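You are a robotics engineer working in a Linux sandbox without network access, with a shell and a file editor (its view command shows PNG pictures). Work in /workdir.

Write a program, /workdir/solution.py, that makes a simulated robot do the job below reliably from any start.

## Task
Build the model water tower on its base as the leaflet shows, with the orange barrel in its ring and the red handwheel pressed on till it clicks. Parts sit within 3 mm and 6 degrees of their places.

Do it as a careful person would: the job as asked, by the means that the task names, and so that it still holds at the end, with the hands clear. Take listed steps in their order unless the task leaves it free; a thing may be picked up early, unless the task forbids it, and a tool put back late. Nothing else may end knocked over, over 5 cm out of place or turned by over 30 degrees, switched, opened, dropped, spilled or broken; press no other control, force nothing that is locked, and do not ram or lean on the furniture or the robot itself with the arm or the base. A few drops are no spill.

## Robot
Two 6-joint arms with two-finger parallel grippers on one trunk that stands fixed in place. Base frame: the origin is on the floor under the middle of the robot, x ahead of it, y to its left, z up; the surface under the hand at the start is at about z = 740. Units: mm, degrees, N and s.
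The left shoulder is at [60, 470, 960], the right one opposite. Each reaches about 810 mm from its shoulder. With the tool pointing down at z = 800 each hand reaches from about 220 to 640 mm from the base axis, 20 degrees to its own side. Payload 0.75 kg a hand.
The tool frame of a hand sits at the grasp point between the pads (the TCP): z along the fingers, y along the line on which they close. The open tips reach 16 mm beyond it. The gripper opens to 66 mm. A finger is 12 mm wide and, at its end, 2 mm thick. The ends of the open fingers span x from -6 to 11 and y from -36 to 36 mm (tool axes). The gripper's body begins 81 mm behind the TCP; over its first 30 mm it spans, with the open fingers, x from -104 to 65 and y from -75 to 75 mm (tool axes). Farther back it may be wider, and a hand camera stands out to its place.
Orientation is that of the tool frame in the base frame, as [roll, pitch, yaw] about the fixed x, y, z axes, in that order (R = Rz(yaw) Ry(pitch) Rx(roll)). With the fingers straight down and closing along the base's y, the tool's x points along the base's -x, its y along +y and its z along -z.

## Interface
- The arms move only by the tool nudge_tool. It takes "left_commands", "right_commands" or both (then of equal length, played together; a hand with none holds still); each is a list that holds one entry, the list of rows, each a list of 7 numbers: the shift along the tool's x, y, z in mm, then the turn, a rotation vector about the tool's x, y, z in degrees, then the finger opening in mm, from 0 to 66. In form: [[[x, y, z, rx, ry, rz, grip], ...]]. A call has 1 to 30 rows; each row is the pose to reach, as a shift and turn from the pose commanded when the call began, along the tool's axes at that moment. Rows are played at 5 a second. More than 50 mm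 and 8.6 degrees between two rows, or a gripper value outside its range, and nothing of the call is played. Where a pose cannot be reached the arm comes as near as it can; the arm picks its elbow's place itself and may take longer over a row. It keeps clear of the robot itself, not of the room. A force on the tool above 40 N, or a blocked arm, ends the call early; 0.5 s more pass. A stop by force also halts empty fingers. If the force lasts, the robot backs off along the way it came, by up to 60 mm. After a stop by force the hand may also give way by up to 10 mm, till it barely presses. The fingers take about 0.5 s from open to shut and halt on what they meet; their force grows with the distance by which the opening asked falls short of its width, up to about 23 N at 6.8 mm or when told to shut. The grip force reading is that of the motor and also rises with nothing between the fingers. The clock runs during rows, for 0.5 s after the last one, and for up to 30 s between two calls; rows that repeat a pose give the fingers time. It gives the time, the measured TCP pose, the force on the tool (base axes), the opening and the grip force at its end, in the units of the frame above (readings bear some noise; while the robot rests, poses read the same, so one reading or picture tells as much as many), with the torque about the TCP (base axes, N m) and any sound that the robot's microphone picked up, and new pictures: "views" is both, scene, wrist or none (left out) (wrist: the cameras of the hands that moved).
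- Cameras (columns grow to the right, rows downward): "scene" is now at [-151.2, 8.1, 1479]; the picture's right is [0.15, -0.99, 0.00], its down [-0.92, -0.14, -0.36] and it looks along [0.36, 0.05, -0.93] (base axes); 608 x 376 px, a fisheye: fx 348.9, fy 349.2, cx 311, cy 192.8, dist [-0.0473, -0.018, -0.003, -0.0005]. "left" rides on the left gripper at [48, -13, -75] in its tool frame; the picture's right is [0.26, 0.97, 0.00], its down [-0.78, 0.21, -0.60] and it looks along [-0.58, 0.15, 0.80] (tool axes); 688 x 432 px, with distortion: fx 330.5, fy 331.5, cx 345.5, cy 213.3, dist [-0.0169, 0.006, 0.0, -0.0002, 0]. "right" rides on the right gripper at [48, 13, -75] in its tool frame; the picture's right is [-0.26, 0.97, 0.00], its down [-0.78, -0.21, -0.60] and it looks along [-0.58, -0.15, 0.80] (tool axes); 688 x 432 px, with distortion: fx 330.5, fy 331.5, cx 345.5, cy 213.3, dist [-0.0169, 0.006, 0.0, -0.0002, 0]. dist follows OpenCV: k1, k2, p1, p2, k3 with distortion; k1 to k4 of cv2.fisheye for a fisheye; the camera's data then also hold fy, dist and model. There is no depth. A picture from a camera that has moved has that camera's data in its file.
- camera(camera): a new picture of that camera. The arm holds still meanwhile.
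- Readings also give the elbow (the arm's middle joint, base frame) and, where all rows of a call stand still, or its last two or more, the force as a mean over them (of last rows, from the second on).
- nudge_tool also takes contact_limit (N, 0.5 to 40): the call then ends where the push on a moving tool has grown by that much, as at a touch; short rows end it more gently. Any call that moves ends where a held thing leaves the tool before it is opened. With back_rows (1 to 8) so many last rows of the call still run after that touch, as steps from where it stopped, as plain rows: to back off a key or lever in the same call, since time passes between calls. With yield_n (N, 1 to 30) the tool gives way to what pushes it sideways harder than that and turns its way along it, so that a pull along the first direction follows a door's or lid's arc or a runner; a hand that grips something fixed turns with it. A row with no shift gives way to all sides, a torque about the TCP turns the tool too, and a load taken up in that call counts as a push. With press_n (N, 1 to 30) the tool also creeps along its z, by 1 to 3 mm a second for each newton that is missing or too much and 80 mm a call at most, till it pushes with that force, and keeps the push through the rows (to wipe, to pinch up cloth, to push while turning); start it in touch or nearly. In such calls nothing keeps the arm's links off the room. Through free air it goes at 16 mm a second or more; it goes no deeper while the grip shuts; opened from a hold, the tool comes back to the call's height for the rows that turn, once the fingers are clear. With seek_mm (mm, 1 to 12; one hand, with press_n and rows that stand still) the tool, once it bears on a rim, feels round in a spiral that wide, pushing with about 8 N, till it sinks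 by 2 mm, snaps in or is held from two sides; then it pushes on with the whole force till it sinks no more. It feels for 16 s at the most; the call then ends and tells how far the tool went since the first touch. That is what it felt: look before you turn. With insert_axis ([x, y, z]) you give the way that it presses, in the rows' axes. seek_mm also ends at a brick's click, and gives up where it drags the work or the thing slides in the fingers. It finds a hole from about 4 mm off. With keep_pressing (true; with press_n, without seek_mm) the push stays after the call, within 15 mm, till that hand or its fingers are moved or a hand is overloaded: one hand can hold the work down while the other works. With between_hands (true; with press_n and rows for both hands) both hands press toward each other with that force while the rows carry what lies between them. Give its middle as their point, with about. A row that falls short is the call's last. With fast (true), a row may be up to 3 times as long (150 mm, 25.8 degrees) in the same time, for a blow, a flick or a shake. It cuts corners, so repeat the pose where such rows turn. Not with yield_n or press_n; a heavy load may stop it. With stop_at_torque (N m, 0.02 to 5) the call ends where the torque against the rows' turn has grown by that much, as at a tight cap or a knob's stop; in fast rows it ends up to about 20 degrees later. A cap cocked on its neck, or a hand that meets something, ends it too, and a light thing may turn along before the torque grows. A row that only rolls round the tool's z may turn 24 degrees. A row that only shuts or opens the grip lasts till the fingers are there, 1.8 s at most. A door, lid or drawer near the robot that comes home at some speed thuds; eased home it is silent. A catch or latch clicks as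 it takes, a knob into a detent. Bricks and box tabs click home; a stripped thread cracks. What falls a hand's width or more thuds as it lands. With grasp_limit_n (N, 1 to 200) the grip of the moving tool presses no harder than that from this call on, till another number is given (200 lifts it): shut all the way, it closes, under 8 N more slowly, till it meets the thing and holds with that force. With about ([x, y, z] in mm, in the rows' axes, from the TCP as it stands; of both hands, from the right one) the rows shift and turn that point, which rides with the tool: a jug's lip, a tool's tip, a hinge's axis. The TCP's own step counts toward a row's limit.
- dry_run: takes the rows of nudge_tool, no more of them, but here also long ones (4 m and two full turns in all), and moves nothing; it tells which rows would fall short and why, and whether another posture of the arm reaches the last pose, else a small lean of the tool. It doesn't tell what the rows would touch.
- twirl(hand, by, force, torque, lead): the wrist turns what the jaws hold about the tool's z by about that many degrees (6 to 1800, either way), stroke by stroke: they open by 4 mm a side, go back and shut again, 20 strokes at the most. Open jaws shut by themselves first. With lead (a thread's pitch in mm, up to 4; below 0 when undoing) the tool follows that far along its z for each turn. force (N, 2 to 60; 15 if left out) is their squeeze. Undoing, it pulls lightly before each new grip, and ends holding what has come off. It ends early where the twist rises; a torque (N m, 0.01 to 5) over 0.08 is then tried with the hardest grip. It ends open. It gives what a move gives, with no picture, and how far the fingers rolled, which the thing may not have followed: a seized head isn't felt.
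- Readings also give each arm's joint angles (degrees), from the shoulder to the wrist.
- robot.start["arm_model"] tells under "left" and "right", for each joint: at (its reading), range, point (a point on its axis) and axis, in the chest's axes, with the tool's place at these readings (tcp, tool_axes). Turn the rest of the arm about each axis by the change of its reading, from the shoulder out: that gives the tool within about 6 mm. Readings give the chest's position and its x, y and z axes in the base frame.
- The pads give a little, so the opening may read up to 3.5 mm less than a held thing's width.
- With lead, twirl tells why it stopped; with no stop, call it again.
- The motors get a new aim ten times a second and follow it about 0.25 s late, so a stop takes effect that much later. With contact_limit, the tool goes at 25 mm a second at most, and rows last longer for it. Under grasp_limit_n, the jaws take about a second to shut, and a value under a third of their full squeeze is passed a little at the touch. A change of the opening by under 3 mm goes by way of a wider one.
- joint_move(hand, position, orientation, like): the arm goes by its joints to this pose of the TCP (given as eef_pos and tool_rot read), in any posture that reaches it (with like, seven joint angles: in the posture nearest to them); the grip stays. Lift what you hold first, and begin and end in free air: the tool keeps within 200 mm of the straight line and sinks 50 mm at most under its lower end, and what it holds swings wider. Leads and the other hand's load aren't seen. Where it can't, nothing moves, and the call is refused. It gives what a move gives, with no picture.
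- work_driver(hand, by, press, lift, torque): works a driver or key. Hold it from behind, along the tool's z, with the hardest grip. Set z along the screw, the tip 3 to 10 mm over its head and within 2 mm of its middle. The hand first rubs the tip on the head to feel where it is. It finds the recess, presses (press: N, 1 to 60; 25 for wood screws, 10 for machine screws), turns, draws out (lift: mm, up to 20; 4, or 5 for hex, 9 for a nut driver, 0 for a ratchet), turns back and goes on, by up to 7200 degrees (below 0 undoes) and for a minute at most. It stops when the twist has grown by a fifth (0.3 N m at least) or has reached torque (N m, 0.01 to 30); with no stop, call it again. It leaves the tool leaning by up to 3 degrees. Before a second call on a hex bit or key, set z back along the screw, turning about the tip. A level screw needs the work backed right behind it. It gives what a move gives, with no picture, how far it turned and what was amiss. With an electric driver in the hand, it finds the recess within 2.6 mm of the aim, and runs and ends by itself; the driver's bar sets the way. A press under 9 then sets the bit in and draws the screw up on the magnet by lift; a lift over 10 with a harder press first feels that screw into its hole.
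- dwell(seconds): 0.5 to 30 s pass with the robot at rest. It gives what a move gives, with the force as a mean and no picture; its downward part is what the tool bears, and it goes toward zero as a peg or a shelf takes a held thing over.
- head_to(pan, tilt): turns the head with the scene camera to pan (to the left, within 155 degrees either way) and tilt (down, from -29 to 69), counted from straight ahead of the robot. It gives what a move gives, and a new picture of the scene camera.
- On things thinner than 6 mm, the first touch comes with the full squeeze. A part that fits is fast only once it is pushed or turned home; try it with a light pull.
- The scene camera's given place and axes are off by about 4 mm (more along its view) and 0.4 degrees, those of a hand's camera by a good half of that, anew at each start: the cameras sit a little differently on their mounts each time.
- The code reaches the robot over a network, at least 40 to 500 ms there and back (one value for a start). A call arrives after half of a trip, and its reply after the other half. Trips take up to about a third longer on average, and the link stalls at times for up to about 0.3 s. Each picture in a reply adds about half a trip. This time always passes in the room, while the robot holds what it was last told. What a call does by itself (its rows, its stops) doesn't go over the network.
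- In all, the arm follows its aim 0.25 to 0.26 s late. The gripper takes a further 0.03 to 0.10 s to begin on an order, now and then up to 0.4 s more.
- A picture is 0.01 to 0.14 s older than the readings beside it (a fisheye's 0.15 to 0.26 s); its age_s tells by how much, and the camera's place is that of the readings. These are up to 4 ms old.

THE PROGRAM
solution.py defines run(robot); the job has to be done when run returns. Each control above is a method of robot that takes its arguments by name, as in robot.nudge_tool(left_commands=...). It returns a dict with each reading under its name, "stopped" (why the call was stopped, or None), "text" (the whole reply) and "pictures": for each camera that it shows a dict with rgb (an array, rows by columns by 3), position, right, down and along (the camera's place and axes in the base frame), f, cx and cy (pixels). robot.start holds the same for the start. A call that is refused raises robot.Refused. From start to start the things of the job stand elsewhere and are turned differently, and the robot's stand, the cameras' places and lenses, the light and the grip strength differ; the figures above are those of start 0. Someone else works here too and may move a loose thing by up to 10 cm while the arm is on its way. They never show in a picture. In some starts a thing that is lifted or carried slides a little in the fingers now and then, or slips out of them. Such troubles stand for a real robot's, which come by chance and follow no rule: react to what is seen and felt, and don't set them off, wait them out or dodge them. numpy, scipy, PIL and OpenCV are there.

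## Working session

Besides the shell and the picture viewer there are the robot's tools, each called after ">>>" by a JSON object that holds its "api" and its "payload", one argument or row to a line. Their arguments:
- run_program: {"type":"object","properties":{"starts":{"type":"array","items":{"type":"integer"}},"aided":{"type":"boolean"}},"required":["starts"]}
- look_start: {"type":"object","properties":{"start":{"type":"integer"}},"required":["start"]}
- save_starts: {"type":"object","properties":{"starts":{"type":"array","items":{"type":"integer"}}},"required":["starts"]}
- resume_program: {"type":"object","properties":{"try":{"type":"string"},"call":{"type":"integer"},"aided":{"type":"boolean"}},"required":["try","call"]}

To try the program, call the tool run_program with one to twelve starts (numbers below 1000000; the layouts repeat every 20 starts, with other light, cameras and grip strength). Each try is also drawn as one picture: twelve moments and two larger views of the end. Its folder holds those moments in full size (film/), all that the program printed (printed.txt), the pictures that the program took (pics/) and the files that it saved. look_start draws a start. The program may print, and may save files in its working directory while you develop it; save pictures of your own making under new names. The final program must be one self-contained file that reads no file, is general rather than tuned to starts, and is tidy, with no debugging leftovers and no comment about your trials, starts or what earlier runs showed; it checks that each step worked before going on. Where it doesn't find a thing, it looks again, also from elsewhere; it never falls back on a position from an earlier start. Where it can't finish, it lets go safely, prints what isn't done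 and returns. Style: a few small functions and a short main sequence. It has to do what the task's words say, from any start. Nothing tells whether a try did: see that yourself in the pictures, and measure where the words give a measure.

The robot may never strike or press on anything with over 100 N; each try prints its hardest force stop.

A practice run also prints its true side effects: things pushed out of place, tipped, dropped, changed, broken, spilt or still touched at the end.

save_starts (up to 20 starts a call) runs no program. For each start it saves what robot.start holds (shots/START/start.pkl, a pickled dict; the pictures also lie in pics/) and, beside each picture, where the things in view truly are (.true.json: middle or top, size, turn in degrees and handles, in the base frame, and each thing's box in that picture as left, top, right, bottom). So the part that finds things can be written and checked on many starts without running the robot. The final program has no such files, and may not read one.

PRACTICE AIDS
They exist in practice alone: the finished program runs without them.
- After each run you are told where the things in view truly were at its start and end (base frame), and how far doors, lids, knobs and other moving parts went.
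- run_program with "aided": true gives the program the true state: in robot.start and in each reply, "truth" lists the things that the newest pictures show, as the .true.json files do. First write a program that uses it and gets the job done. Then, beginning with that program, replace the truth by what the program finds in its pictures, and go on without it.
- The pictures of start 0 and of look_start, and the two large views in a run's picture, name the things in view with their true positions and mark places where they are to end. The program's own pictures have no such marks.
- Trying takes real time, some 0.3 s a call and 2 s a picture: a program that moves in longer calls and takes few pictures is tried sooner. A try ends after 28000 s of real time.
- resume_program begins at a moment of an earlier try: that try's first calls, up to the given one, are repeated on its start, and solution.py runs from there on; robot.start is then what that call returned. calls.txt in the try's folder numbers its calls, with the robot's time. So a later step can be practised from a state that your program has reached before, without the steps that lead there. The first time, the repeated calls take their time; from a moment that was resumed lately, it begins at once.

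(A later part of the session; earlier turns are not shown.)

View /workdir/runs/020_start9/film.png

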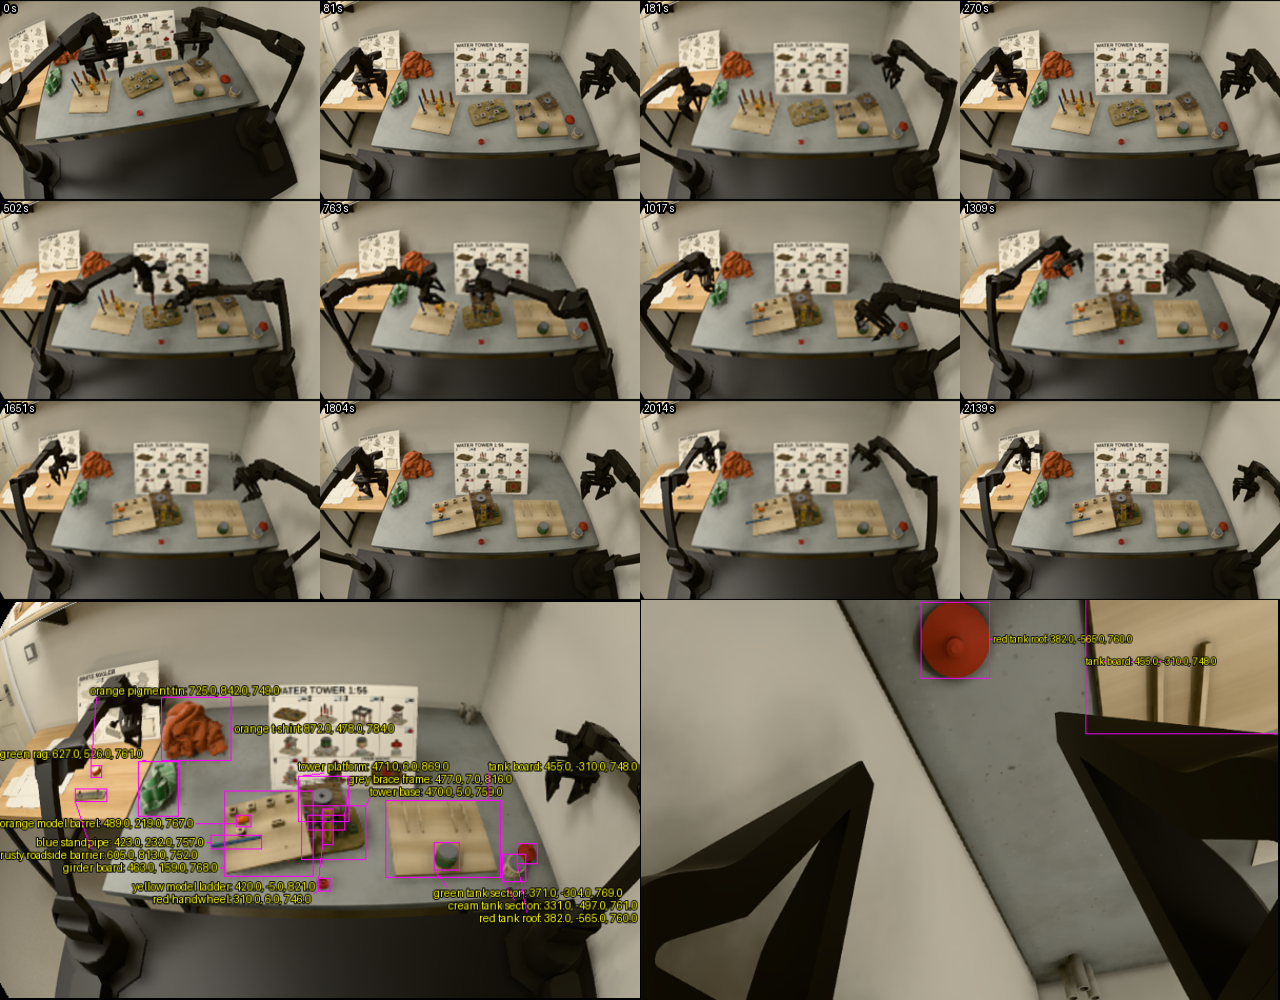

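```bash
cd /workdir; wc -l dev/*.py
```

```text
   270 dev/act.py
    20 dev/an1.py
   124 dev/arm.py
    82 dev/ba.py
    35 dev/ba0.py
    28 dev/ba1.py
    16 dev/ba2.py
    23 dev/ba3.py
     9 dev/ba4.py
    32 dev/ba5.py
    31 dev/ba6.py
    37 dev/ba7.py
   102 dev/belief.py
    19 dev/cal3.py
    20 dev/cal4.py
    33 dev/calib.py
    33 dev/calib2.py
   337 dev/cell.py
    53 dev/collect1.py
     9 dev/crop.py
    12 dev/d1.py
    14 dev/d2.py
    18 dev/d3.py
    31 dev/data10.py
   120 dev/dbg.py
   195 dev/e1.py
   151 dev/e2.py
    34 dev/exp1.py
   183 dev/find.py
    23 dev/fric.py
   203 dev/geom.py
   131 dev/geom_old.py
    16 dev/handov.py
    29 dev/ja.py
    17 dev/ja2.py
    23 dev/ja3.py
    23 dev/ja4.py
    47 dev/kin.py
    33 dev/kin0.py
   142 dev/kit.py
    18 dev/m_base.py
    25 dev/m_base2.py
    15 dev/m_base3.py
    16 dev/main1.py
    46 dev/mk.py
    32 dev/mock0.py
    72 dev/models.py
    14 dev/mont.py
    26 dev/ov.py
    25 dev/pc1.py
    15 dev/pl1.py
    43 dev/pl2.py
   142 dev/plan.py
    18 dev/plot.py
    13 dev/ps1.py
    49 dev/ps2.py
    16 dev/ps3.py
    14 dev/refit.py
    10 dev/rp.py
    23 dev/st.py
     6 dev/sub.py
    10 dev/t1.py
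    28 dev/t2.py
     9 dev/t3.py
    12 dev/tb.py
    30 dev/tf1.py
    20 dev/tf2.py
    10 dev/tf3.py
    47 dev/tools.py
   269 dev/vis.py
  3831 total
```

```bash
cd /workdir/dev; cat geom.py arm.py
```

```text
import re
from collections import namedtuple
from contextlib import suppress
from copy import copy
from functools import lru_cache
from itertools import product, repeat

import cv2
import numpy as np
from numpy.linalg import inv, norm
from scipy.spatial import ConvexHull
from scipy.spatial.transform import Rotation


# ---------------------------------------------------------------- poses (4 x 4; mm, degrees)

def pose(shift=(0, 0, 0), spin=(0, 0, 0)):
    T = np.eye(4)
    if np.any(spin):
        T[:3, :3] = cv2.Rodrigues(np.radians(np.array(spin, float)))[0]
    T[:3, 3] = shift
    return T


def moved(step):
    return pose(step[:3], step[3:])


def twist(T):
    return np.concatenate([T[..., :3, 3], Rotation.from_matrix(T[..., :3, :3]).as_rotvec(degrees=True)], -1)


def turn(axis, angle):
    """Turns about x, y or z (axis 0, 1, 2); the angle may be an array."""
    c, s = np.cos(np.radians(angle)), np.sin(np.radians(angle))
    i, j = (axis + 1) % 3, (axis + 2) % 3
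    T = np.zeros(np.shape(angle) + (4, 4))
    T[..., 3, 3] = T[..., axis, axis] = 1
    T[..., i, i] = T[..., j, j] = c
    T[..., j, i], T[..., i, j] = s, -s
    return T


def shifted(T, shift):
    T = np.array(T)
    T[..., :3, 3] += shift
    return T


def raised(T, height):
    return shifted(T, [0, 0, height])


def every(*groups):
    """All products of one pose from each group."""
    T = np.eye(4)[None]
    for group in groups:
        T = (T[:, None] @ np.reshape(group, (1, -1, 4, 4))).reshape(-1, 4, 4)
    return T


def spins(count):
    return turn(2, np.arange(count) * 360 / count)


def apply(T, points):
    return np.asarray(points, float) @ np.swapaxes(T[..., :3, :3], -1, -2) + T[..., None, :3, 3]


def unit(v):
    return v / (norm(v, axis=-1, keepdims=True) + 1e-12)


def heading(T):
    return np.degrees(np.arctan2(T[..., 1, 0] - T[..., 0, 1], T[..., 0, 0] + T[..., 1, 1]))


def tilt(T):
    return np.degrees(np.arccos(np.clip(T[..., 2, 2], -1, 1)))


def thinned(items, limit):
    return items[np.linspace(0, len(items) - 1, min(len(items), limit)).round().astype(int)]


# ---------------------------------------------------------------- solids

RIDGE, GROOVE, SMOOTH, MOUTH = range(4)


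class Hull:
    def __init__(self, points):
        hull = ConvexHull(points)
        self.corners = hull.points[hull.vertices]
        self.planes = np.unique(hull.equations.round(3), axis=0)
        self.middle = (self.corners.min(0) + self.corners.max(0)) / 2
        self.radius = norm(self.corners - self.middle, axis=1).max()
        self.facets, self.facing = hull.points[hull.simplices], hull.equations[:, :3]

    def patches(self):
        """Points spread over the surface, and its normals there."""
        a, b, c = np.moveaxis(self.facets, 1, 0)
        areas = np.cumsum(norm(np.cross(b - a, c - a), axis=1) / 2)
        count = int(1.5 * np.sqrt(areas[-1]))
        index = np.searchsorted(areas, (np.arange(count) + 0.5) / count * areas[-1])
        shares = np.random.default_rng(0).dirichlet([1.5] * 3, count)
        return np.einsum('nk,nkj->nj', shares, self.facets[index]), self.facing[index]

    def gap(self, points):
        """Roughly how far the points lie outside."""
        return (points @ self.planes[:, :3].T + self.planes[:, 3]).max(-1)

    def hides(self, eye, points, margin):
        ray = points - eye
        along = unit(ray) @ (self.middle - eye)
        near = norm(self.middle - eye) ** 2 - along ** 2 < (self.radius + margin) ** 2
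        if near.any():
            rate = ray[near] @ self.planes[:, :3].T
            with np.errstate(divide='ignore', invalid='ignore'):
                cut = (margin - self.planes[:, 3] - self.planes[:, :3] @ eye) / rate
            enter = np.where(rate < 0, cut, 0).max(1, initial=0)
            leave = np.where(rate >= 0, cut, 1).min(1, initial=1)
            near[near] = enter < leave
        return near


class Solid:
    """A body through a stack of rings of corners. Its edges count with the given weight in a picture."""

    def __init__(self, paint, rings, at=(0, 0, 0), spin=(0, 0, 0), weight=1.0):
        self.paint, self.weight = paint, weight
        count = rings.shape[1]
        following = np.roll(rings, -1, 1)
        faces = unit(np.cross((following - rings)[:-1], np.diff(rings, axis=0)))
        faces = np.concatenate([np.tile([0, 0, -1], (1, count, 1)), faces, np.tile([0, 0, 1], (1, count, 1))])
        out, up = faces[:, 0] @ unit(np.cross(following[0, 0] - rings[0, 0], [0, 0, 1])), faces[:, 0, 2]
        edges = []
        for i, ring in enumerate(rings):
            inner = min(out[i], out[i + 1]) < -0.1
            convex = out[i] * up[i + 1] > up[i] * out[i + 1]
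            if convex or not inner:
                faint = 0.3 < abs(up[i + 1]) < 0.95 if inner else faces[i, 0] @ faces[i + 1, 0] > 0.9
                kind = SMOOTH if faint else MOUTH if inner else RIDGE if convex else GROOVE
                edges.append((ring, following[i], faces[i], faces[i + 1], np.full(count, kind)))
            if out[i] > 0.1:
                edges.append((rings[i - 1], ring, np.roll(faces[i], 1, 0), faces[i],
                              np.full(count, RIDGE if count == 4 else SMOOTH)))
        self.start, self.end, one, other, self.kind = map(np.concatenate, zip(*edges))
        self.normals, self.corners = np.stack([one, other], 1), rings.reshape(-1, 3)
        self.move(pose(at, spin))

    def move(self, T):
        self.start, self.end, self.corners = (apply(T, points) for points in (self.start, self.end, self.corners))
        self.normals, self.hull = self.normals @ T[:3, :3].T, Hull(self.corners)
        return self


def lathed(paint, profile, *place, sides=24, **options):
    """A round solid from a profile of (radius, z) points, up the outside and down into any hole."""
    circle = spins(sides)[:, :2, 0] * (1 + 2.4 / sides ** 2)
    return Solid(paint, np.array([np.c_[r * circle, np.full(sides, z)] for r, z in profile]), *place, **options)


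def squared(paint, profile, *place, longer=(0, 0), **options):
    """Like lathed, but square, or longer by so much on each side."""
    square = np.array([[1, 1], [-1, 1], [-1, -1], [1, -1]])
    return Solid(paint, np.array([np.c_[square * np.add(r, longer), np.full(4, z)] for r, z in profile]),
                 *place, **options)


def tapered(paint, *sections, **options):
    """A solid through rectangles (z, x from, x to, y from, y to)."""
    return Solid(paint, np.array([[(x1, y1, z), (x0, y1, z), (x0, y0, z), (x1, y0, z)]
                                  for z, x0, x1, y0, y1 in sections], float), **options)


def brick(paint, x, y, z, **options):
    return tapered(paint, *[(level, *sorted(x), *sorted(y)) for level in sorted(z)], **options)


class Shape:
    """A rigid thing: its solids, points along their edges, and patches of their paint."""

    def __init__(self, solids, spacing=2.0):
        self.solids = solids
        self.hulls = [s.hull for s in solids]
        self.corners = np.vstack([h.corners for h in self.hulls])
        start, end, normals, kind = (np.concatenate([getattr(s, key) for s in solids])
                                     for key in ('start', 'end', 'normals', 'kind'))
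        owner = np.concatenate([np.full(len(s.kind), i) for i, s in enumerate(solids)])
        length, weight = norm(end - start, axis=1), np.array([s.weight for s in solids])[owner]
        count = np.ceil(length / spacing).astype(int) * (weight > 0)
        edge = np.repeat(np.arange(len(count)), count)
        share = np.concatenate([(np.arange(n) + 0.5) / max(n, 1) for n in count])[:, None]
        self.points = start[edge] * (1 - share) + end[edge] * share
        self.along, self.normals, self.kind, self.owner = unit(end - start)[edge], normals[edge], kind[edge], owner[edge]
        self.weight = weight[edge] * np.minimum(1, 1.3 * length[edge] / count[edge] / spacing)
        patches = [hull.patches() for hull in self.hulls]
        points, normals = map(np.concatenate, zip(*patches))
        paints = np.concatenate([[s.paint] * len(p) for s, (p, _) in zip(solids, patches)])
        bare = np.all([hull.gap(points + normals) > 0 for hull in self.hulls], 0)
        self.patches, self.facing, self.paints = points[bare], normals[bare], paints[bare]
        self.radius = np.ptp(self.corners, axis=0).max() / 2
from geom import *


# ---------------------------------------------------------------- the arms

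HANDS = ('left', 'right')
OTHER = {'left': 'right', 'right': 'left'}
SHOULDER = {'left': (60, 470, 960), 'right': (60, -470, 960)}
UPPER_ARM, FOREARM, WRIST = (59.55, 0, 300), 300, 199.7
LINKS = [(2, (0, 0, 0)), (1, UPPER_ARM), (1, (0, 0, FOREARM)), (2, (0, 0, 0)), (1, (0, 0, 0)), (2, (0, 0, WRIST))]
LOWEST = np.array([-100, -85, 22, -130, 12, -168])
HIGHEST = np.array([100, 64, 150, 130, 119, 168])
MOUNT = {'left': pose((47.8, -12.65, -74.5), (-31.15, -23.97, 72.4)),
         'right': pose((47.8, 12.65, -74.5), (-25.7, -33.35, 100.76))}
OPEN = 66


def joint_frames(hand, q):
    """The frames of the six joints, and the tool's."""
    T, frames = pose(SHOULDER[hand]), []
    for j, (axis, link) in enumerate(LINKS):
        frames.append(T @ turn(axis, q[..., j]))
        T = frames[-1] @ pose(link)
    return frames + [T]


def forward(hand, q):
    return joint_frames(hand, q)[-1]


def inverse(hand, T):
    """Joint angles for tool poses; NaN where they are out of reach."""
    x, y, z = np.moveaxis(T[..., :3, 3] - WRIST * T[..., :3, 2] - SHOULDER[hand], -1, 0)
    upper, crank = norm(UPPER_ARM), np.arctan2(UPPER_ARM[0], UPPER_ARM[2])
    with np.errstate(invalid='ignore'):
        bend = np.arccos((x * x + y * y + z * z - upper ** 2 - FOREARM ** 2) / (2 * upper * FOREARM))
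    waist = np.arctan2(y, x)
    lift = np.arctan2(np.hypot(x, y), z) - np.arctan2(FOREARM * np.sin(bend), upper + FOREARM * np.cos(bend))
    M = turn(1, -np.degrees(lift + bend)) @ turn(2, -np.degrees(waist)) @ T
    return np.degrees(np.stack([waist, lift - crank, bend + crank, np.arctan2(M[..., 1, 2], M[..., 0, 2]),
                                np.arccos(np.clip(M[..., 2, 2], -1, 1)), np.arctan2(M[..., 2, 1], -M[..., 2, 0])], -1))


def pointing(yaw, lean):
    """Tool orientations that point down and, by the lean, toward the yaw."""
    return every(turn(2, yaw), turn(1, 180 - np.asarray(lean)))


def strain(q):
    """How awkward postures are; infinite beyond the joints' ranges."""
    margin = np.nan_to_num(np.minimum(q - LOWEST, HIGHEST - q), nan=-1)
    cost = np.maximum(0, 1 - margin / [20, 12, 30, 60, 20, 30]) ** 2 @ [1, 1, 2.5, 1, 1, 1]
    return np.where(margin.min(-1) < 0, np.inf, cost)


def gravity_load(hand, q):
    """The torque of the arm's weight on each joint, in N m."""
    frames = joint_frames(hand, q)
    shoulder, elbow, wrist = (frames[j][..., :3, 3] for j in (1, 2, 3))
    masses = [(1, (shoulder + elbow) / 2, 1.0), (2, (elbow + wrist) / 2, 1.1), (5, wrist + 90 * frames[5][..., :3, 2], 1.0)]
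    return np.stack([sum(np.cross(frames[j][..., :3, axis], at - frames[j][..., :3, 3])[..., 2] * -0.0098 * mass
                         for link, at, mass in masses if link >= j) for j, (axis, _) in enumerate(LINKS)], -1)


def friction_band(hand, q):
    """The middle and the half width of the band in which each joint comes to rest off its command."""
    load = gravity_load(hand, q)
    return load * [0, 0.155, 0.07, 0.5, 0.3, 0], abs(load) * [0, 0.06, 0, 0, 0, 0] + [0.12, 0.45, 0.28, 0.07, 0.14, 0.07]


# ---------------------------------------------------------------- the hand

FINGER_TIP = [(8.2, 35.4, 16), (-1.7, 35.4, 16), (-1.7, 32.9, 16), (8.2, 32.8, 16)]
FINGER_KNEE = [(20, 59, -42), (-21.6, 57, -42), (-21.6, 38.4, -42), (18.9, 40, -42)]
FINGER_ROOT = [(31, 62, -50), (-25, 62, -50), (-25, 39, -50), (31, 40, -50)]
FINGER_FOOT = [(25, 62, -85), (-28, 62, -85), (-28, 40, -85), (25, 40, -85)]
HAND_BODY = [((-22, 22), (-75, 75), (-111, -81)), ((-25, 25), (-30, 30), (-220, -111)),
             ((22, 65), (-22, 22), (-100, -64)), ((-104, -25), (-25, 25), (-155, -105))]


def finger_rings(opening, *sections):
    rings = np.add(sections, [0, (opening - OPEN) / 2, 0])
    return rings, (rings * [1, -1, 1])[:, ::-1]


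def finger_shape():
    shape = Shape([Solid('dark', rings) for rings in finger_rings(OPEN, FINGER_KNEE, FINGER_TIP)], 1.0)
    shape.weight *= shape.points[:, 2] > -40
    return shape


@lru_cache(None)
def finger_hulls(opening):
    return [Hull(rings.reshape(-1, 3)) for sections in ((FINGER_KNEE, FINGER_TIP), (FINGER_FOOT, FINGER_ROOT, FINGER_KNEE))
            for rings in finger_rings(opening, *sections)]


BODY_HULLS = [brick('dark', *sides).hull for sides in HAND_BODY]


@lru_cache(None)
def hand_balls(opening):
    """Balls (x, y, z, radius) that fill the hand, with more room to spare the farther they are from the tips."""
    sections = np.array([FINGER_FOOT, FINGER_ROOT, FINGER_KNEE, FINGER_TIP])
    balls = []
    for z in (14.7, 11.5, 7.5, 2.5, -4, -12, -22, -35, -52, -72):
        ring = np.array([[np.interp(z, sections[:, 0, 2], sections[:, k, i]) for i in (0, 1)] for k in range(4)])
        (x0, y0), (x1, y1) = ring.min(0), ring.max(0)
        r = (y1 - y0) / 2
        balls += [(x, side * (y0 + r + (opening - OPEN) / 2), z, r + 0.05 * (16 - z)) for side in (1, -1)
                  for x in np.linspace(x0 + r, x1 - r, int(np.ceil((x1 - x0) / (2 * r))))]
    for sides in HAND_BODY:
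        r = np.ptp(sides, axis=1).min() / 2
        axes = [np.linspace(low + r, high - r, int(np.ceil((high - low) / (2 * r)))) for low, high in sides]
        balls += [(*at, r + 7) for at in product(*axes)]
    return np.array(balls)


def arm_balls(hand, q, carried):
    """The balls that the tool carries and those of the forearm, in the base frame, for many postures."""
    frames = joint_frames(hand, q)
    forearm = np.c_[np.zeros((5, 2)), np.linspace(0, -240, 5)]
    return (np.concatenate([apply(frames[-1], carried[:, :3]), apply(frames[3], forearm)], -2),
            np.r_[carried[:, 3], [42] * 5])
```

```bash
cd /workdir/dev; cat cell.py
```

```text
from kit import *
from vis import *


# ---------------------------------------------------------------- keeping clear

TABLE = 740
ROOM = [brick('dark', (-300, 195), (-700, 700), (700, 840)).hull, brick('dark', (0, 900), (-900, -690), (700, 1300)).hull]
FOREARM_HULL = brick('dark', (-30, 30), (-30, 30), (-260, 30)).hull
FAR = 30
GRID = 4
BENCH_X, BENCH_Y = range(215, 800, GRID), range(-660, 560, GRID)
BENCH = np.array(list(product(BENCH_X, BENCH_Y, [TABLE])), float)


class Trouble(Exception):
    """A step didn't go as it should."""


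class Lost(Trouble):
    def __init__(self, name):
        super().__init__(f'the {name} is not where it should be')
        self.name = name


def clearance(scene, centres, radii, floor=TABLE):
    """The least gap between each set of balls and the table or the hulls of a scene, up to FAR."""
    gaps = np.minimum(centres[..., 2] - floor - radii, FAR)
    radii = np.broadcast_to(radii, gaps.shape)
    for hulls, T in scene:
        corners = apply(T, np.vstack([hull.corners for hull in hulls]))
        near = np.maximum(corners.min(0) - centres, centres - corners.max(0)).max(-1) - radii < FAR
        if near.any():
            local = apply(inv(T), centres[near])
            gaps[near] = np.minimum(gaps[near], np.min([hull.gap(local) for hull in hulls], 0) - radii[near])
    return gaps.min(-1)


def arm_scene(hand, q, opening):
    frames = joint_frames(hand, q)
    return [(BODY_HULLS + finger_hulls(round(opening)), frames[-1]), ([FOREARM_HULL], frames[3])]


def stepped(hand, corners, length, angle):
    """Postures along straight lines between the corners, no farther apart than that; the first is left out."""
    path = []
    for start, end in zip(corners, corners[1:]):
        T = forward(hand, np.linspace(start, end, 5))
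        steps = twist(inv(T[:-1]) @ T[1:])
        count = 4 * max(norm(steps[:, :3], axis=1).max() / length, norm(steps[:, 3:], axis=1).max() / angle)
        path += list(np.linspace(start, end, int(count) + 2)[1:])


def park_posture(hand):
    return inverse(hand, shifted(pointing(0, 5)[0], np.add(SHOULDER[hand], (240, 0, 120)) * [1, 0.85, 1]))


# ---------------------------------------------------------------- the robot and its room

class Cell:
    def __init__(self, robot):
        self.robot, self.belief = robot, Belief()
        self.known, self.command, self.width = [], {}, {}
        self.grip = dict.fromkeys(HANDS, OPEN)
        self.aim, self.side, self.trim, self.whites, self.gripped = {}, {}, {}, {}, {}
        self.clicked, self.bare, self.dice = False, None, np.random.default_rng(0)
        self.take(robot.start)

    def call(self, control, **arguments):
        try:
            reply = getattr(self.robot, control)(**arguments)
        except self.robot.Refused as refusal:
            raise Trouble(f'{control} was refused: {refusal}')
        self.take(reply)
        return reply

    def take(self, reply):
        for sound in re.findall('click|snap|pop', ' '.join(re.findall('heard.*', reply.get('text', '')))):
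            self.clicked = sound != 'pop'
        for hand in HANDS if 'left_eef_pos' in reply else ():
            T = pose(reply[hand + '_eef_pos'], Rotation.from_euler('xyz', reply[hand + '_tool_rot'], True).as_rotvec(True))
            self.belief.read(hand, inverse(hand, T))
            self.width[hand] = reply[hand + '_gripper_width']

    def put(self, name, parent, T, spread):
        self.belief.set(name, parent, T, spread)
        self.known += [name] * (name not in self.known)

    def where(self, name):
        return self.belief.where(name)

    def held(self, hand):
        return [name for name in self.known if self.belief.parent[name] == hand]

    def root(self, name):
        """The loose thing that carries the named one, or that one itself."""
        return self.root(self.belief.parent[name]) if self.belief.parent[name] in THINGS else name

    def family(self, name):
        """A thing and all that it carries."""
        return [name] + [member for other in self.known if self.belief.parent[other] == name for member in self.family(other)]

    def scene(self, without=()):
        """The hulls of the things and of the arms, each group with its pose."""
        things = [(THINGS[name].hulls, self.where(name)) for name in self.known
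                  if name not in without and self.belief.parent[name] not in without]
        return things + [part for hand in HANDS if hand not in without
                         for part in arm_scene(hand, self.belief.posture(hand), self.width[hand])]

    def room_for(self, hand, q, scene, opening=None, loaded=True):
        """The clearance of an arm, and of what it holds, in each of the postures."""
        balls = [hand_balls(round(opening or self.width[hand]))]
        for name in self.held(hand) if loaded else ():
            points = apply(self.belief.value[name], thinned(THINGS[name].shape.points, 80))
            balls.append(np.c_[points, np.ones(len(points))])
        return clearance(scene + [(ROOM, np.eye(4))], *arm_balls(hand, q, np.vstack(balls)))

    # moving

    def restart(self, hand):
        """Gives the arm a known command that holds it where it is."""
        q = self.aim[hand] = self.belief.joints[hand]
        self.command[hand], self.side[hand], self.trim[hand] = q - friction_band(hand, q)[0], np.zeros(6), np.zeros(6)
        T = forward(hand, self.command[hand])
        self.call('joint_move', hand=hand, position=T[:3, 3].tolist(),
                  orientation=Rotation.from_matrix(T[:3, :3]).as_euler('xyz', True).tolist())

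    def play(self, hand, commands):
        """Sends joint commands as rows of nudge_tool."""
        commands = stepped(hand, [self.command[hand], *commands], 46, 8)
        for first in range(0, len(commands), 30):
            batch = commands[first:first + 30]
            rows = twist(inv(forward(hand, self.command[hand])) @ forward(hand, batch))
            rows = np.c_[rows, np.full(len(rows), self.grip[hand])]
            stopped = self.call('nudge_tool', **{hand + '_commands': [rows.tolist()]})['stopped']
            self.command[hand] = batch[-1]
            if stopped:
                self.restart(hand)
            for name in self.held(hand):
                if 'left the tool' in str(stopped) or self.width[hand] < self.gripped[hand] - 2.2:
                    self.put(name, None, self.where(name), np.ones(6))
                    raise Trouble(f'the {name} slipped out')
            if stopped:
                raise Trouble(f'the {hand} arm was stopped: {stopped}')

    def follow(self, hand, path, free=True, shake=0):
        """Leads the arm through true postures; each joint's command runs ahead by its friction.

        What a move in free air falls short by is made up for in the next one. With shake the tool also circles."""
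        wanted = path - self.belief.value[hand + ' joints']
        middle, half = friction_band(hand, wanted)
        sides = []
        for step in np.diff(np.vstack([self.belief.joints[hand] if free else self.aim[hand], wanted]), axis=0):
            self.side[hand] = np.where(abs(step) > 0.03, np.sign(step), self.side[hand])
            sides.append(self.side[hand])
        trims = self.trim[hand] * 0.93 ** np.arange(len(path))[:, None]
        commands = wanted - middle + sides * half + trims
        circle = shake * turn(2, 72 * np.arange(len(path)))[:, :3, 0]
        self.aim[hand] = wanted[-1]
        self.play(hand, [*inverse(hand, shifted(forward(hand, commands), circle)), commands[-1]] if shake else commands)
        if free:
            self.trim[hand] = np.clip(0.6 * (trims[-1] + wanted[-1] - self.belief.joints[hand]), -0.7, 0.7)
            self.aim[hand] = self.belief.joints[hand]

    def relax(self, hand):
        """Takes the load off the arm's joints."""
        q = self.aim[hand] = self.belief.joints[hand]
        self.side[hand] = np.zeros(6)
        self.play(hand, [q - friction_band(hand, q)[0] + self.trim[hand] / 2])

    def posture_for(self, hand, T):
        q = inverse(hand, T @ inv(self.belief.value[hand]))
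        if np.isnan(q).any() or (q < LOWEST - 5).any() or (q > HIGHEST + 4).any():
            raise Trouble(f'the {hand} arm cannot reach far enough')
        return q

    def slide(self, hand, T, step=12, free=True, shake=0):
        """Moves the tool along a straight line; unless it is free, from where it was last sent."""
        start = self.where(hand)
        if not free:
            start = forward(hand, self.aim[hand] + self.belief.value[hand + ' joints']) @ self.belief.value[hand]
        way = twist(inv(start) @ T)
        count = int(max(norm(way[:3]) / step, norm(way[3:]) / 4)) + 1
        poses = np.array([start @ moved(way * (i + 1) / count) for i in range(count)])
        self.follow(hand, self.posture_for(hand, poses), free, shake)

    def settle(self, hand, T, point, within, tries=4):
        """Corrects the tool's pose until a point that rides with it (base frame, at the goal) is in place."""
        for _ in range(tries):
            error = self.where(hand) @ inv(T)
            miss = apply(error, [point])[0] - point
            if norm(miss * [1, 1, 0.3]) < within and norm(twist(error)[3:]) < within:
                return
            self.slide(hand, T, 6)

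    def is_clear(self, hand, corners, scene):
        path = np.vstack([corners[0], stepped(hand, corners, 12, 4)])
        gaps = self.room_for(hand, path, scene)
        covered = np.r_[0, np.cumsum(norm(np.diff(forward(hand, path)[:, :3, 3], axis=0), axis=1))]
        wanted = np.minimum(gaps[0] + 0.15 * covered, gaps[-1] + 0.15 * (covered[-1] - covered))
        return (gaps > np.minimum(wanted, 20) - 2).all()

    def ways_out(self, hand, q, scene):
        """Postures in the open, above or behind a given one, that can be reached from it in a straight line."""
        T = forward(hand, q)
        ways = np.vstack([(0, 0, 1), -T[:3, 2], -pointing(np.arange(0, 360, 45), 45)[:, :3, 2]])
        vias = np.vstack([inverse(hand, shifted([T] * len(ways), size * ways)) for size in (45, 110, 190)])
        vias = np.vstack([vias, q - [(0, 8, 0, 0, 0, 0), (0, 16, -4, 0, 0, 0), (0, 28, -10, 0, 0, 0)]])
        vias = vias[np.isfinite(strain(vias))]
        return [[via] for via in vias if self.room_for(hand, via, scene) > 18 and self.is_clear(hand, [q, via], scene)]

    def route(self, hand, goal):
        """Corners of a clear way to a posture, if there is one: straight, or by way of postures in the open."""
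        scene, start = self.scene([hand]), self.belief.posture(hand)
        if self.is_clear(hand, [start, goal], scene):
            return [start, goal]
        routes = [[start, *out, *middle, *back, goal] for out, middle, back in
                  product([[], *self.ways_out(hand, start, scene)], ([], [park_posture(hand)]), [[], *self.ways_out(hand, goal, scene)])]
        blocked = set()
        for corners in sorted(routes, key=lambda r: norm(np.diff(r, axis=0) * [3, 3, 2, 1, 1, 0.5], axis=1).sum()):
            for leg in zip(map(tuple, corners), map(tuple, corners[1:])):
                if leg in blocked or not self.is_clear(hand, np.array(leg), scene):
                    blocked.add(leg)
                    break
            else:
                return corners

    def travel(self, hand, goal):
        corners, path = self.route(hand, goal), []
        if corners is None and not self.held(OTHER[hand]) and self.route(OTHER[hand], park_posture(OTHER[hand])):
            self.park(OTHER[hand])
            corners = self.route(hand, goal)
        if corners is None:
            raise Trouble(f'there is no clear way for the {hand} arm')
        for start, end in zip(corners, corners[1:]):
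            line = np.vstack([start, stepped(hand, [start, end], 40, 7.5)])
            path += [0.6 * line[0] + 0.4 * line[1], *line[1:-1], 0.3 * line[-2] + 0.7 * line[-1], line[-1]]
        self.follow(hand, np.array(path))

    def park(self, hand):
        if abs(self.belief.posture(hand) - park_posture(hand)).max() > 8:
            self.travel(hand, park_posture(hand))

    def make_room(self, hand, postures):
        """Parks the other arm if it is in the way of these postures."""
        other = OTHER[hand]
        if self.room_for(hand, postures, arm_scene(other, self.belief.posture(other), self.width[other])).min() < FAR - 5:
            self.park(other)

    def set_grip(self, hand, opening):
        if opening != self.grip[hand]:
            self.grip[hand] = opening
            self.play(hand, [self.command[hand]] * 3)

    # seeing

    def picture(self, camera):
        return self.view(camera, self.call('camera', camera=camera)['pictures'][camera])

    def view(self, camera, picture):
        view = View(picture, camera + ' eye')
        if camera not in HANDS:
            axes = Rotation.from_matrix(np.transpose([picture[key] for key in ('right', 'down', 'along')]))
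            self.belief.set(view.eye, None, pose(picture['position'], axes.as_rotvec(True)), [4, 4, 6, 0.4, 0.4, 0.4])
        view.white = self.whites.get(camera, view.white)
        view.balance(apply(inv(self.where(view.eye)), BENCH[::9]))
        self.whites[camera] = view.white
        return view

    def screens(self, eye, without):
        back = inv(self.where(eye))
        own = self.belief.parent[eye]
        scene = [(THINGS[name].hulls, self.where(name)) for name in self.known if name not in without]
        for hand in HANDS:
            scene += ([(finger_hulls(round(self.width[hand])), self.where(hand))] if hand == own else
                      arm_scene(hand, self.belief.posture(hand), self.width[hand]))
        return [(hulls, back @ T, 0.7) for hulls, T in scene]

    def measure(self, view, name, strict=False):
        """Fits a thing near where it is believed to be. None: not in view; False: not there."""
        prior, spread = self.belief.between(view.eye, name), self.belief.doubt(view.eye, name)[0]
        shape, screens = THINGS[name].shape, self.screens(view.eye, [name])
        T, information, match, count = fit(view, shape, prior, spread, screens)
        if count < 30:
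            return None
        if match < 0.36 or strict and (match < 0.42 or view.painted(shape, visible_patches(view, shape, T, screens), T) < 0.2):
            return False
        self.belief.update(view.eye, name, T, information)
        return True

    def measure_mount(self, view, hand):
        """Learns from the open fingers how the camera sits on the hand."""
        prior, spread = self.belief.between(view.eye, hand), self.belief.doubt(view.eye, hand)[0]
        T, information, match, _ = fit(view, finger_shape(), prior, spread, starts=[pose((0, 0, z)) for z in (-3, 0, 3)])
        if match > 0.45:
            self.belief.update(view.eye, hand, T, information / 4)


# ---------------------------------------------------------------- viewpoints

GAZE = unit(np.array([0, -0.2, 1]))
VIEW_TURNS = every(pointing(np.arange(0, 360, 20), [0, 12, 24, 36, 48, 60, 72]), turn(2, [0, 40, -40, 90, -90]))


def in_sight(eye, points, scene):
    """Which points a hand's camera at that pose has between its open fingers, with nothing before them."""
    x, y, z = apply(inv(eye), points).T
    seen = (abs(y) < 0.6 * z) & ((abs(x) < 0.3 * z) | (y < -0.3 * z) & (abs(x) < 0.9 * z))
    for hulls, T in scene:
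        back = inv(T)
        for hull in hulls:
            seen &= ~hull.hides((back @ eye)[:3, 3], apply(back, points), -0.5)
    return seen


def viewpoint(cell, hand, points, scene, distance=170, elevation=45, unlike=(), hiding=()):
    """The cost and the best posture from which a hand's camera sees the points broadside, along none of the unlike lines."""
    eyes = VIEW_TURNS @ MOUNT[hand]
    sights = np.tile(eyes[:, :3, :3] @ GAZE, (3, 1))
    reach = np.repeat([distance, 1.3 * distance, 1.8 * distance], len(eyes))
    tools = shifted(np.tile(VIEW_TURNS, (3, 1, 1)), points.mean(0) - reach[:, None] * sights - np.tile(eyes[:, :3, 3], (3, 1)))
    q = inverse(hand, tools)
    cost = (strain(q) + 2.5 * (reach / distance - 1) + ((np.degrees(np.arcsin(-sights[:, 2])) - elevation) / 25) ** 2
            + np.nan_to_num(abs(q - cell.belief.posture(hand)).max(1)) / 200)
    thin = inv(np.cov(points.T) + 4 * np.eye(3))
    cost += 2 * (1 - np.sqrt(np.einsum('ni,ij,nj->n', sights, thin, sights) / np.linalg.eigvalsh(thin)[-1]))
    for sight in unlike:
        cost += 3 * np.exp(-(norm(sights - sight, axis=1) / 0.5) ** 2)
    order = np.argsort(cost)[:min(np.isfinite(cost).sum(), 400)]
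    order = order[cell.room_for(hand, q[order], scene, OPEN) > 22] if len(order) else order
    best = np.inf, None
    for i in order[:60]:
        if cost[i] < best[0]:
            seen = in_sight(tools[i] @ MOUNT[hand], points, hiding).mean()
            best = min(best, (cost[i] + 8 * (1 - seen) if seen > 0.3 else np.inf, q[i]), key=lambda b: b[0])
    return best
```

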